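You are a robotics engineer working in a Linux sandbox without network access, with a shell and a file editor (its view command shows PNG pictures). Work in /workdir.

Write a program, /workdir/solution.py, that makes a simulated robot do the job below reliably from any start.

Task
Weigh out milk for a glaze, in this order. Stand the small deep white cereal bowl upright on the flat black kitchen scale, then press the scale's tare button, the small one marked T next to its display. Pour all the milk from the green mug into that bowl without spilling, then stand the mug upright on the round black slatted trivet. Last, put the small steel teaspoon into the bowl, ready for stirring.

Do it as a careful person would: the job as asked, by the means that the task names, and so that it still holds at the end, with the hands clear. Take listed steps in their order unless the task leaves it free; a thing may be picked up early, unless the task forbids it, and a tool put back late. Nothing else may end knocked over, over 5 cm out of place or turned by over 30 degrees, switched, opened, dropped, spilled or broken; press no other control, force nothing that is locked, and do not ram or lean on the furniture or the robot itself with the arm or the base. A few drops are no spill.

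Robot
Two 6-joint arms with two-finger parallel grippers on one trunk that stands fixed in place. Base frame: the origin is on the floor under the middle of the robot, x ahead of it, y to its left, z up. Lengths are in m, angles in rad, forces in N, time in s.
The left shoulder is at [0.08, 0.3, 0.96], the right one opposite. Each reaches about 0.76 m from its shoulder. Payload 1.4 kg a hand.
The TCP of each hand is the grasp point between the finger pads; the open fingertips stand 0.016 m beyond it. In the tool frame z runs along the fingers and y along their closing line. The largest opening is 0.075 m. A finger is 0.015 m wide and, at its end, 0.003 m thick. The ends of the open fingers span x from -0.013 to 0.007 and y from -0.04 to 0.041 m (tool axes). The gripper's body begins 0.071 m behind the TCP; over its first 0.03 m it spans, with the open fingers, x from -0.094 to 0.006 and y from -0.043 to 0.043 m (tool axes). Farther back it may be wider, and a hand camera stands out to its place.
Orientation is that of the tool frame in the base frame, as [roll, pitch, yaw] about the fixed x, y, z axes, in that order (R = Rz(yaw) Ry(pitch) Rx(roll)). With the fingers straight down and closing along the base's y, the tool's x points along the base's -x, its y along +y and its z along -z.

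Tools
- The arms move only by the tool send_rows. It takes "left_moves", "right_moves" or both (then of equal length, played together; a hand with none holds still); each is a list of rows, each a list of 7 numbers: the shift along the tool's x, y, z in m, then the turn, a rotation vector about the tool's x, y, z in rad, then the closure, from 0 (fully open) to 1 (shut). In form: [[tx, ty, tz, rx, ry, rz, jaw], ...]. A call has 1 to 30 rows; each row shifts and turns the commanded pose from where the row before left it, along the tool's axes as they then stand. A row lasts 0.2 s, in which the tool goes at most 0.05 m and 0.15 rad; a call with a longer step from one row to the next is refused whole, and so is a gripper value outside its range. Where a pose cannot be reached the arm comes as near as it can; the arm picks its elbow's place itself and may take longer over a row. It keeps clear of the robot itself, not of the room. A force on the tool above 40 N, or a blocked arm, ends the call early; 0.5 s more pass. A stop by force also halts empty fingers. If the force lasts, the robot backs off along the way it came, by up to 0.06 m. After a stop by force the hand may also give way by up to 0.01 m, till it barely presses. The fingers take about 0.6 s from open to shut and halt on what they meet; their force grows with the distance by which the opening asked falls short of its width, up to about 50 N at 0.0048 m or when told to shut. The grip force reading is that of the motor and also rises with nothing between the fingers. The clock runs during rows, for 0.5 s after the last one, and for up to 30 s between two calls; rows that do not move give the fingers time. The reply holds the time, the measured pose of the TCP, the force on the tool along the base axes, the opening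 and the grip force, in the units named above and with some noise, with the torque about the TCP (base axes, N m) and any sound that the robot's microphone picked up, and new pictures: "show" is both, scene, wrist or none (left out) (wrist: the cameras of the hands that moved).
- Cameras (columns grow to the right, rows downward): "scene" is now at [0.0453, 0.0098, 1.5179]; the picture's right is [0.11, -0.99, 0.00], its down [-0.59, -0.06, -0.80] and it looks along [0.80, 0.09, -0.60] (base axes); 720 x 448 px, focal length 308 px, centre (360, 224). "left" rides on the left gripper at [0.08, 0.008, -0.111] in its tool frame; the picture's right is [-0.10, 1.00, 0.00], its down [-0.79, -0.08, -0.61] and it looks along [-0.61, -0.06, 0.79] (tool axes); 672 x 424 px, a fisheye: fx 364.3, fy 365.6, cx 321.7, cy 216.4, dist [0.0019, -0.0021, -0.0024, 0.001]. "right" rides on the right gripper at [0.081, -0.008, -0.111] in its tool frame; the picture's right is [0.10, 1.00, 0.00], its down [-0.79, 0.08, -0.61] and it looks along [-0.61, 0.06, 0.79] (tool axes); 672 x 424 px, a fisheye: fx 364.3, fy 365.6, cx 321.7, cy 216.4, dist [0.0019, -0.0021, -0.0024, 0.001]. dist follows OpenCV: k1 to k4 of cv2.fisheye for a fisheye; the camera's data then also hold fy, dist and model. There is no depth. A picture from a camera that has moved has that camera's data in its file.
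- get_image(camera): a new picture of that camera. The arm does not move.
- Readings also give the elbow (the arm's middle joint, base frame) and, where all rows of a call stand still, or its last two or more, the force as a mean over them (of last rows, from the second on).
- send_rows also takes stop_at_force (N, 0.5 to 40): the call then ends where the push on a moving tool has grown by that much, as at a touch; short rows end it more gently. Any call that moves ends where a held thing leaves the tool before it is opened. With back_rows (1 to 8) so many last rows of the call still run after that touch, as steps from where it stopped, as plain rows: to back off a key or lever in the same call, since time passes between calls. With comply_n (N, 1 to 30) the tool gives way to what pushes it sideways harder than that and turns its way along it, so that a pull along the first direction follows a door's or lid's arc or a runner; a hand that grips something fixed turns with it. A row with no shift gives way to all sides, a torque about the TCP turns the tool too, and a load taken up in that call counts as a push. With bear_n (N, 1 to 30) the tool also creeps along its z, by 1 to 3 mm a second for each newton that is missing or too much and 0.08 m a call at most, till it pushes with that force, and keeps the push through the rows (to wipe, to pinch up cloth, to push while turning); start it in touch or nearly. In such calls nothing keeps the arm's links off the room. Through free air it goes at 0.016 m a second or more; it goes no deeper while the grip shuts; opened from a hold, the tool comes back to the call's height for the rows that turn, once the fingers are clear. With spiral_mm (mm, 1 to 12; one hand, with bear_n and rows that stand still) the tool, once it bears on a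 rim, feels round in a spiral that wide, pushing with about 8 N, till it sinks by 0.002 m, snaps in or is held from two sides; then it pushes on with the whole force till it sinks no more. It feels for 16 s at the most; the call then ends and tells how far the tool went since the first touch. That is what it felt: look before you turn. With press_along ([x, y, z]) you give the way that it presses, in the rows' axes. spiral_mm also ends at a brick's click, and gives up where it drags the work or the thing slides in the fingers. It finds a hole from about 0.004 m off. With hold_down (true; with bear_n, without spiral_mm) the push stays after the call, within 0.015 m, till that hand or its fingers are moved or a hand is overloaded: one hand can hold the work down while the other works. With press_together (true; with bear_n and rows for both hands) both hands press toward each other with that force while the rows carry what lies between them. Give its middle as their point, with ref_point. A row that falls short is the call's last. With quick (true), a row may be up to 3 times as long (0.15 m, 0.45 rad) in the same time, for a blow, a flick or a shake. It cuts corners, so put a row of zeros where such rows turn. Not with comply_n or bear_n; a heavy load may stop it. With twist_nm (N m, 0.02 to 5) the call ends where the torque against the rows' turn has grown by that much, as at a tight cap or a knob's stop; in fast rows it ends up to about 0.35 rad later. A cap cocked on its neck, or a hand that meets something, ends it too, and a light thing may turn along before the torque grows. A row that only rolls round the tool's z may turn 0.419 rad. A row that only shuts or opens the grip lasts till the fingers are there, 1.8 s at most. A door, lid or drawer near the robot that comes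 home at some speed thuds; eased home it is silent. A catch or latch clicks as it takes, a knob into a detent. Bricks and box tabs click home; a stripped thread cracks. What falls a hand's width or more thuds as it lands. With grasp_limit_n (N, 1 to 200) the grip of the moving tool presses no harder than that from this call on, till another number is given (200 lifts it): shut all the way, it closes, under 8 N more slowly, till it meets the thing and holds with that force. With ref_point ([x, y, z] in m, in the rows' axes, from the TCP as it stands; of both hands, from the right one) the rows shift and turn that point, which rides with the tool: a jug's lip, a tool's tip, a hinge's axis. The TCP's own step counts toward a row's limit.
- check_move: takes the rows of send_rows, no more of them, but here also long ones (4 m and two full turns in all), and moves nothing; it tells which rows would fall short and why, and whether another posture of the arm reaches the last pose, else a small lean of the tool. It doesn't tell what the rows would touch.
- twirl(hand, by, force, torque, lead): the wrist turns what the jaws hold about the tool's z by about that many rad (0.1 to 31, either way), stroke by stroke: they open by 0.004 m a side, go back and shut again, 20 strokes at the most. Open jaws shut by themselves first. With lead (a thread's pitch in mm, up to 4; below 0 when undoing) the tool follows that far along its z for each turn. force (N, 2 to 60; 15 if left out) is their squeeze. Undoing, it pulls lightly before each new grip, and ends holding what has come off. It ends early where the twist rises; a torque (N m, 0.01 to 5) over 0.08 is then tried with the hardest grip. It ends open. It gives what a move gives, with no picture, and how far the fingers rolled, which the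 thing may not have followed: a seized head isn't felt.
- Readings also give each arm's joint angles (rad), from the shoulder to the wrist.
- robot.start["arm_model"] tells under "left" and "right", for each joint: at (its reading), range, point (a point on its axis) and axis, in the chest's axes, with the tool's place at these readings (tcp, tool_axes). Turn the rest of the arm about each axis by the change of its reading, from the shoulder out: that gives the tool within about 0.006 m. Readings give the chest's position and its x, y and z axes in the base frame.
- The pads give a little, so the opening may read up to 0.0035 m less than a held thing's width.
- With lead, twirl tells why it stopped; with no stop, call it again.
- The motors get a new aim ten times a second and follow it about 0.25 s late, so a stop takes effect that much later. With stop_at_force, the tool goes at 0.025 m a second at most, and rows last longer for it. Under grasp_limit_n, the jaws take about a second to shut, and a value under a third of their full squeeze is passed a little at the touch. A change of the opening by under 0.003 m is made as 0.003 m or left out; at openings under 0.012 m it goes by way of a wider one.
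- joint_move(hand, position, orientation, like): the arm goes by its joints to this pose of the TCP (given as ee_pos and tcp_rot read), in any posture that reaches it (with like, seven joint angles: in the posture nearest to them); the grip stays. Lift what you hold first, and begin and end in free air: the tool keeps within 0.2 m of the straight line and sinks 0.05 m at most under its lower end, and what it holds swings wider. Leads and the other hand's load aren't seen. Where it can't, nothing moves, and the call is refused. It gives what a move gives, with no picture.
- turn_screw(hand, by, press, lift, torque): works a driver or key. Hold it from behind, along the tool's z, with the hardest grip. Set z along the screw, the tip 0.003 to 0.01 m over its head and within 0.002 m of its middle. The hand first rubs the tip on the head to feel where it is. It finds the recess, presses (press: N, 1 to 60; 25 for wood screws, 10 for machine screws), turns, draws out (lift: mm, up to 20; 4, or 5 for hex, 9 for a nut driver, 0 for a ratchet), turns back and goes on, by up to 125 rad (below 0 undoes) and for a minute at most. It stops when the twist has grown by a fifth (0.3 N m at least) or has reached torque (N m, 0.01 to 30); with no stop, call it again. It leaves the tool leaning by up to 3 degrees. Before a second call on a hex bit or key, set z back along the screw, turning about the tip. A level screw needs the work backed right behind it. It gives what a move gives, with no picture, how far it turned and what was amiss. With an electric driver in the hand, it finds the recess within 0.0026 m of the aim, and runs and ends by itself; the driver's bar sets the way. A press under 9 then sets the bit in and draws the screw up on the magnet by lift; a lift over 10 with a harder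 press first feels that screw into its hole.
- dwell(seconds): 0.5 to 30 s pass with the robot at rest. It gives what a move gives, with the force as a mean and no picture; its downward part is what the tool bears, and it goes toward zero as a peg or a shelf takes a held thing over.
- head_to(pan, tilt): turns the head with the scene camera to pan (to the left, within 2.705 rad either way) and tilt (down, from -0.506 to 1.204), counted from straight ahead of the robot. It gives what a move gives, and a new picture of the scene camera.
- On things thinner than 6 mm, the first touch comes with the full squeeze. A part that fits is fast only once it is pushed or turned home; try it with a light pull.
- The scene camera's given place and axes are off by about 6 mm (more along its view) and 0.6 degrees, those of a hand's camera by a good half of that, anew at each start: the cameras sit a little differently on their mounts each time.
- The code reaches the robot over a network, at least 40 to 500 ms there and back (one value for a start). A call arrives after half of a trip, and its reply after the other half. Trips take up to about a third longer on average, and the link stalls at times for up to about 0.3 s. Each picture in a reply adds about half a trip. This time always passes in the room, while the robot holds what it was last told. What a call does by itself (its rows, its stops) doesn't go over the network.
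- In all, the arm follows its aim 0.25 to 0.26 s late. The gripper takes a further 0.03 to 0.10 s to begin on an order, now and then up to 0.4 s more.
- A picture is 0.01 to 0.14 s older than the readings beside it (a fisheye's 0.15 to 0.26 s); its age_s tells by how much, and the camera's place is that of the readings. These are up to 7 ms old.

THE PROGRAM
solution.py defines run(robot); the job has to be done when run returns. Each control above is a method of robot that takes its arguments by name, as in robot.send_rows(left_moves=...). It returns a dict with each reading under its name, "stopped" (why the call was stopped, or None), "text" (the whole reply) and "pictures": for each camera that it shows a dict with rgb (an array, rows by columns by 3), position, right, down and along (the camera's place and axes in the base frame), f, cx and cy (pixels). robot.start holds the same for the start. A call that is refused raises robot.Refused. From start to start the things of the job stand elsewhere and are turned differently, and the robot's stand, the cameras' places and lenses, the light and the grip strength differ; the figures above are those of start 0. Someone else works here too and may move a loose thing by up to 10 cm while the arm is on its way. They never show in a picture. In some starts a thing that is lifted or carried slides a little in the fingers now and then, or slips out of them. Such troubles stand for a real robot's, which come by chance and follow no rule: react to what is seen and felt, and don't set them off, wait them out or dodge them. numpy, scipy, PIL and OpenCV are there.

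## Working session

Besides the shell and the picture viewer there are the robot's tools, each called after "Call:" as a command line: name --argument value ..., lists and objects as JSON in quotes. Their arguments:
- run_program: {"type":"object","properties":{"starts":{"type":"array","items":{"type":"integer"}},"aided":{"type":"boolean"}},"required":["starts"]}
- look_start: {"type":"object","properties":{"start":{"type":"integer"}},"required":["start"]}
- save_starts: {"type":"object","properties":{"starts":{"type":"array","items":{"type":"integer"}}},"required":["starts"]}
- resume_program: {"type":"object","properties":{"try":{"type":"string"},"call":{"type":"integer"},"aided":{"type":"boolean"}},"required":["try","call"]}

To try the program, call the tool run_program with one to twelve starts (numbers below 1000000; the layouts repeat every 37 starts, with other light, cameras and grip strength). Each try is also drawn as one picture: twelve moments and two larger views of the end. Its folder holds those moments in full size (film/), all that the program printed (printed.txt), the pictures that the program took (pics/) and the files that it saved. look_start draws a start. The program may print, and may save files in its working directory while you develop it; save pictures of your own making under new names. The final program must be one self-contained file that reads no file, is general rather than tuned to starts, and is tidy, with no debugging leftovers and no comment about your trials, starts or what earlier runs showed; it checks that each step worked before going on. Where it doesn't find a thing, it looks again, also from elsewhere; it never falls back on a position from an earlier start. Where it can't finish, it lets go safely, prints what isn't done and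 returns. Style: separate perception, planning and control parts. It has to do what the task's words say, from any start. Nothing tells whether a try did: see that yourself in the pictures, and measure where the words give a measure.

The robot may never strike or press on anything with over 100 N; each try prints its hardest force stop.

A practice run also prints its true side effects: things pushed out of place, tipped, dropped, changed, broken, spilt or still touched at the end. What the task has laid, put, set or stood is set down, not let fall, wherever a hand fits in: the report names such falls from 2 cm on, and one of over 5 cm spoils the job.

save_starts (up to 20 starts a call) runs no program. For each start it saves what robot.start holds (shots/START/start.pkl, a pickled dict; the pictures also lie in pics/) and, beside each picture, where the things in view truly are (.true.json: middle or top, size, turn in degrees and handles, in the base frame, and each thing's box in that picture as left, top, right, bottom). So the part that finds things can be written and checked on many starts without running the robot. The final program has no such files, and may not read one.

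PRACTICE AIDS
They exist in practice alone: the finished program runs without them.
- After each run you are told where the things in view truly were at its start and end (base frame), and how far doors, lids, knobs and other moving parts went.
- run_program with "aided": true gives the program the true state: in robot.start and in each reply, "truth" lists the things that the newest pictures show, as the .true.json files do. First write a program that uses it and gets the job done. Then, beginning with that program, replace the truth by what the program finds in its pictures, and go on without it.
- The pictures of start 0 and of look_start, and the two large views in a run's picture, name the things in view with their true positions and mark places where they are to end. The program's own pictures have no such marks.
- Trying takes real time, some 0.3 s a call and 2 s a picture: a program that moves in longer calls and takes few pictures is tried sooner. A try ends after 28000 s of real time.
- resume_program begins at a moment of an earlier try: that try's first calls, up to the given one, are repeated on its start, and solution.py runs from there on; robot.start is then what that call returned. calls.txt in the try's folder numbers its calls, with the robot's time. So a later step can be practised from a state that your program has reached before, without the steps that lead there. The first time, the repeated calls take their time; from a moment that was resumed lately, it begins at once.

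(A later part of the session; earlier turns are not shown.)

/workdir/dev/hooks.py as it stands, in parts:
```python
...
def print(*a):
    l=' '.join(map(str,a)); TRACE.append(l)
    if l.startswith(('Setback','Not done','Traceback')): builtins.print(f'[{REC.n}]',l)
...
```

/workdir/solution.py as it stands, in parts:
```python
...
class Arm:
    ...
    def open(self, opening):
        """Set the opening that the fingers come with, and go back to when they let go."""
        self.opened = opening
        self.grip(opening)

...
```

View /tmp/m.png

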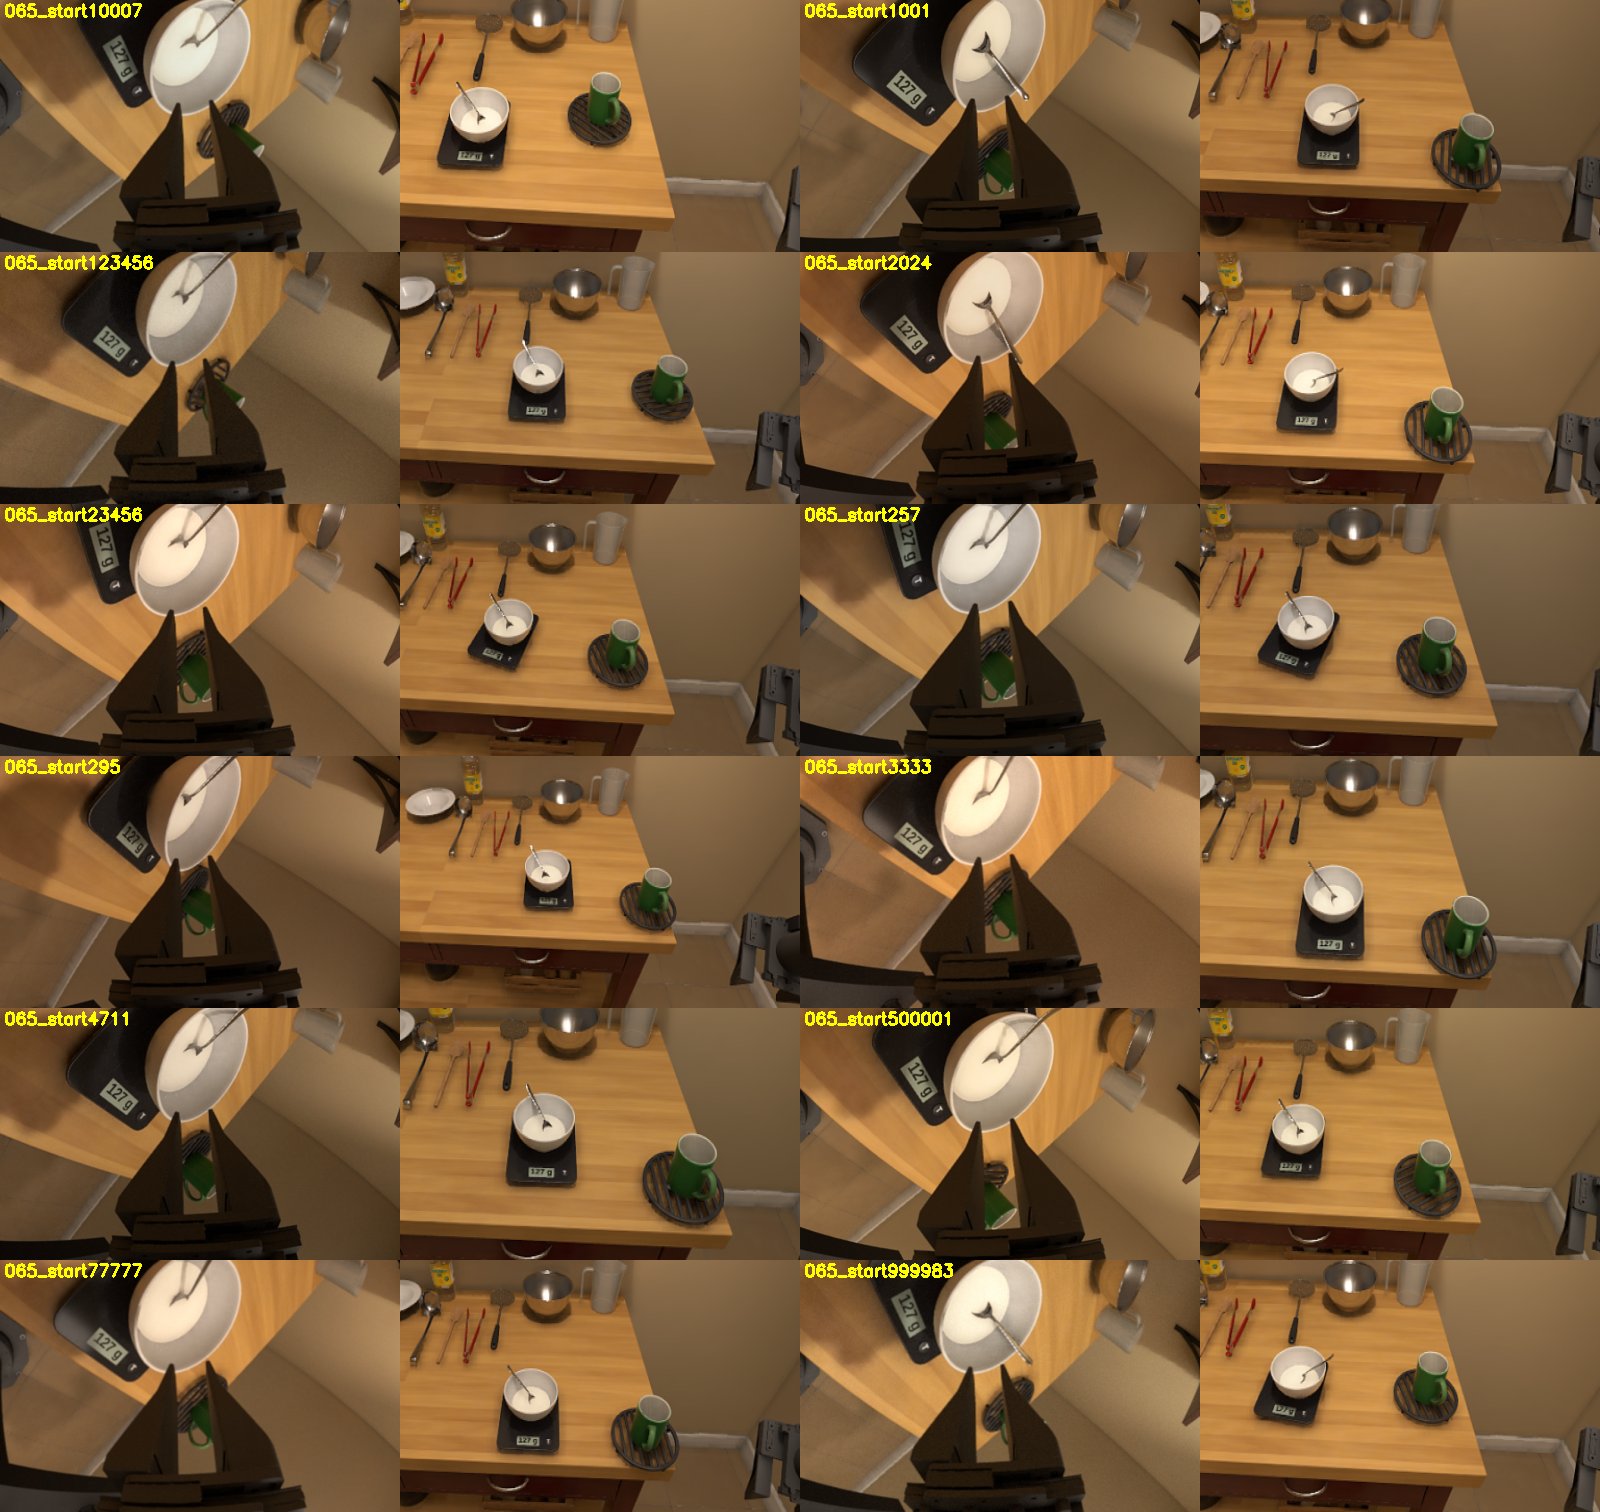

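View /tmp/m2.png

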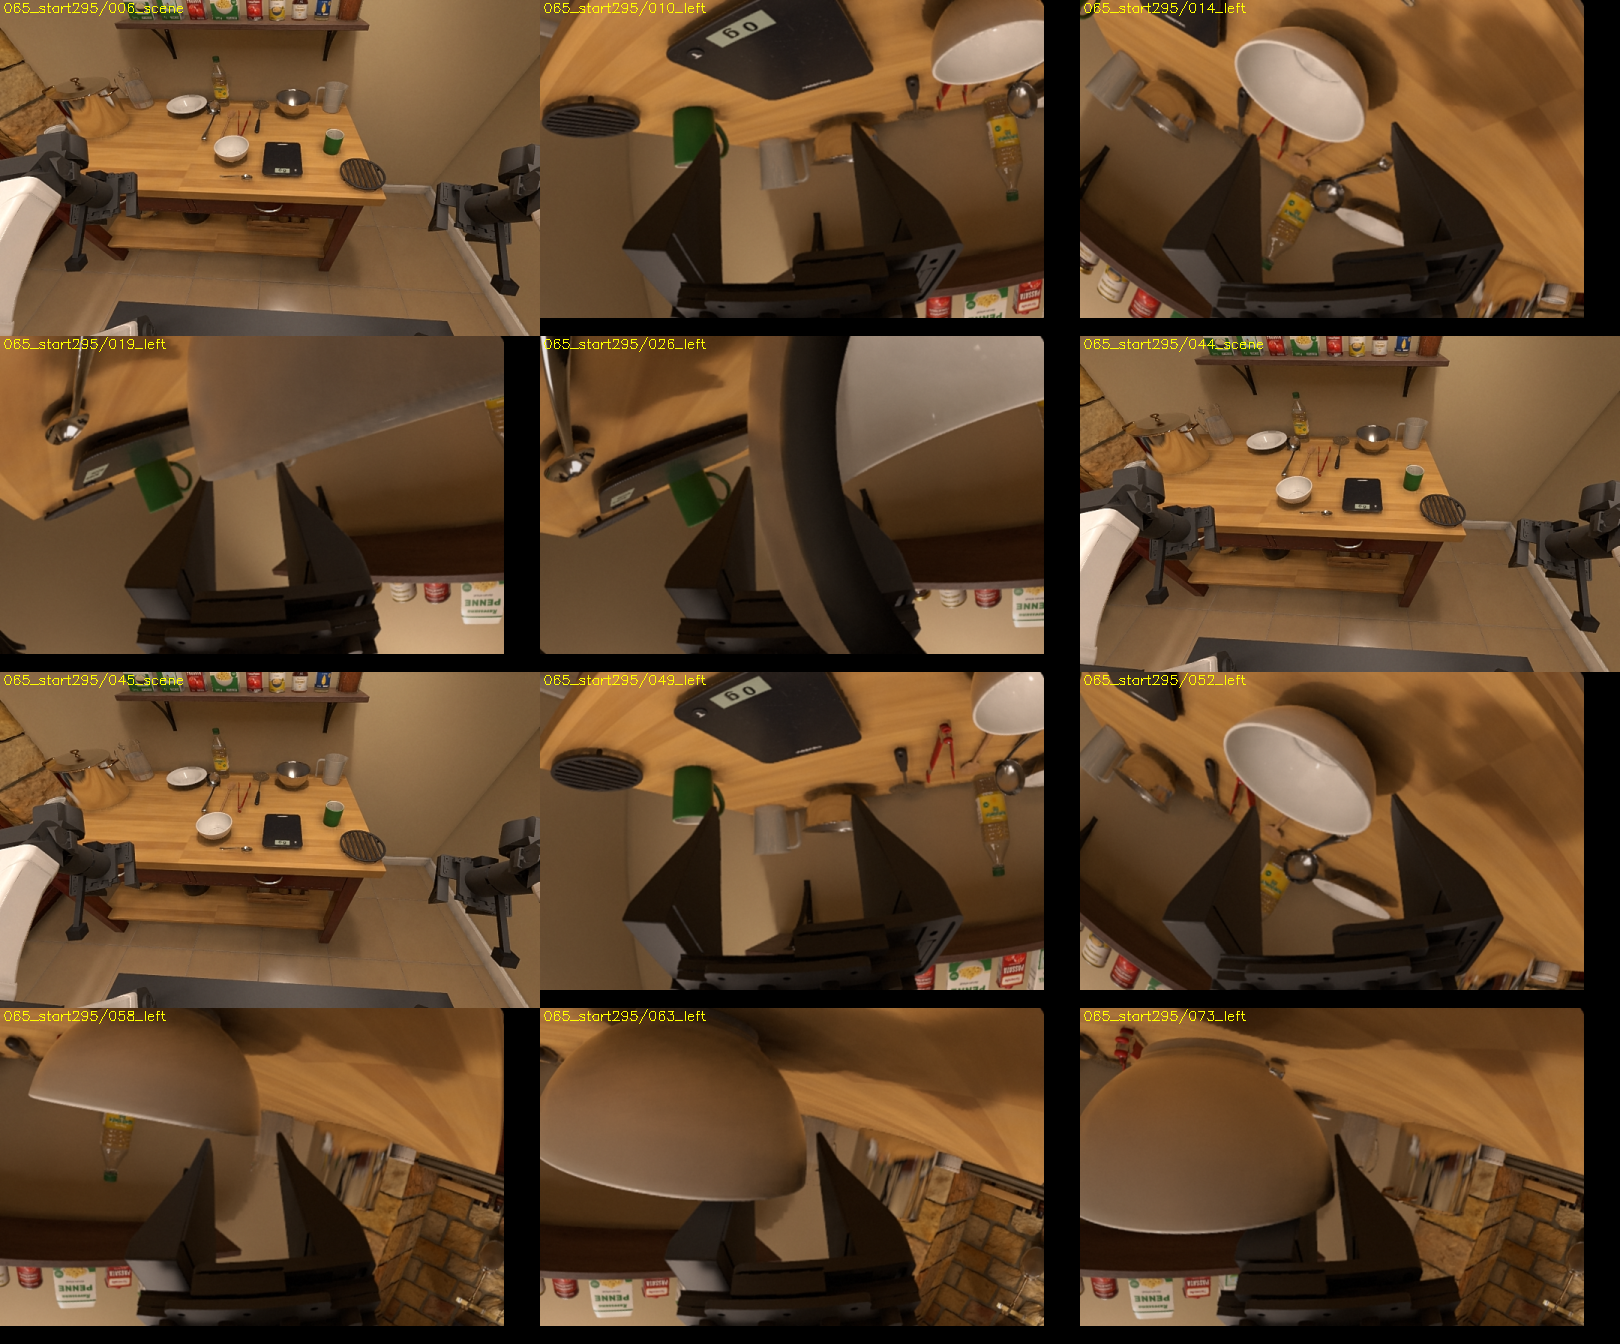

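```bash
cd /workdir && md5sum solution.py && python3 -c "import ast;ast.parse(open('solution.py').read());print('parses')" && wc -l solution.py && grep -nE "open\(|pickle|truth|imread|imwrite|np\.load|np\.save" solution.py | head
```

```text
10bc3d4c62f3c17621b1f7618aba0c8f  solution.py
parses
2055 solution.py
1595:    def open(self, opening):
1763:        arm.open(opening)
1818:        arm.open(FULL_OPENING)
1855:        arm.open(SPOON_OPENING)
1898:        arm.open(0.0)
1914:        arm.open(FULL_OPENING)
1984:        arm.open(SPOON_RELEASE)
```

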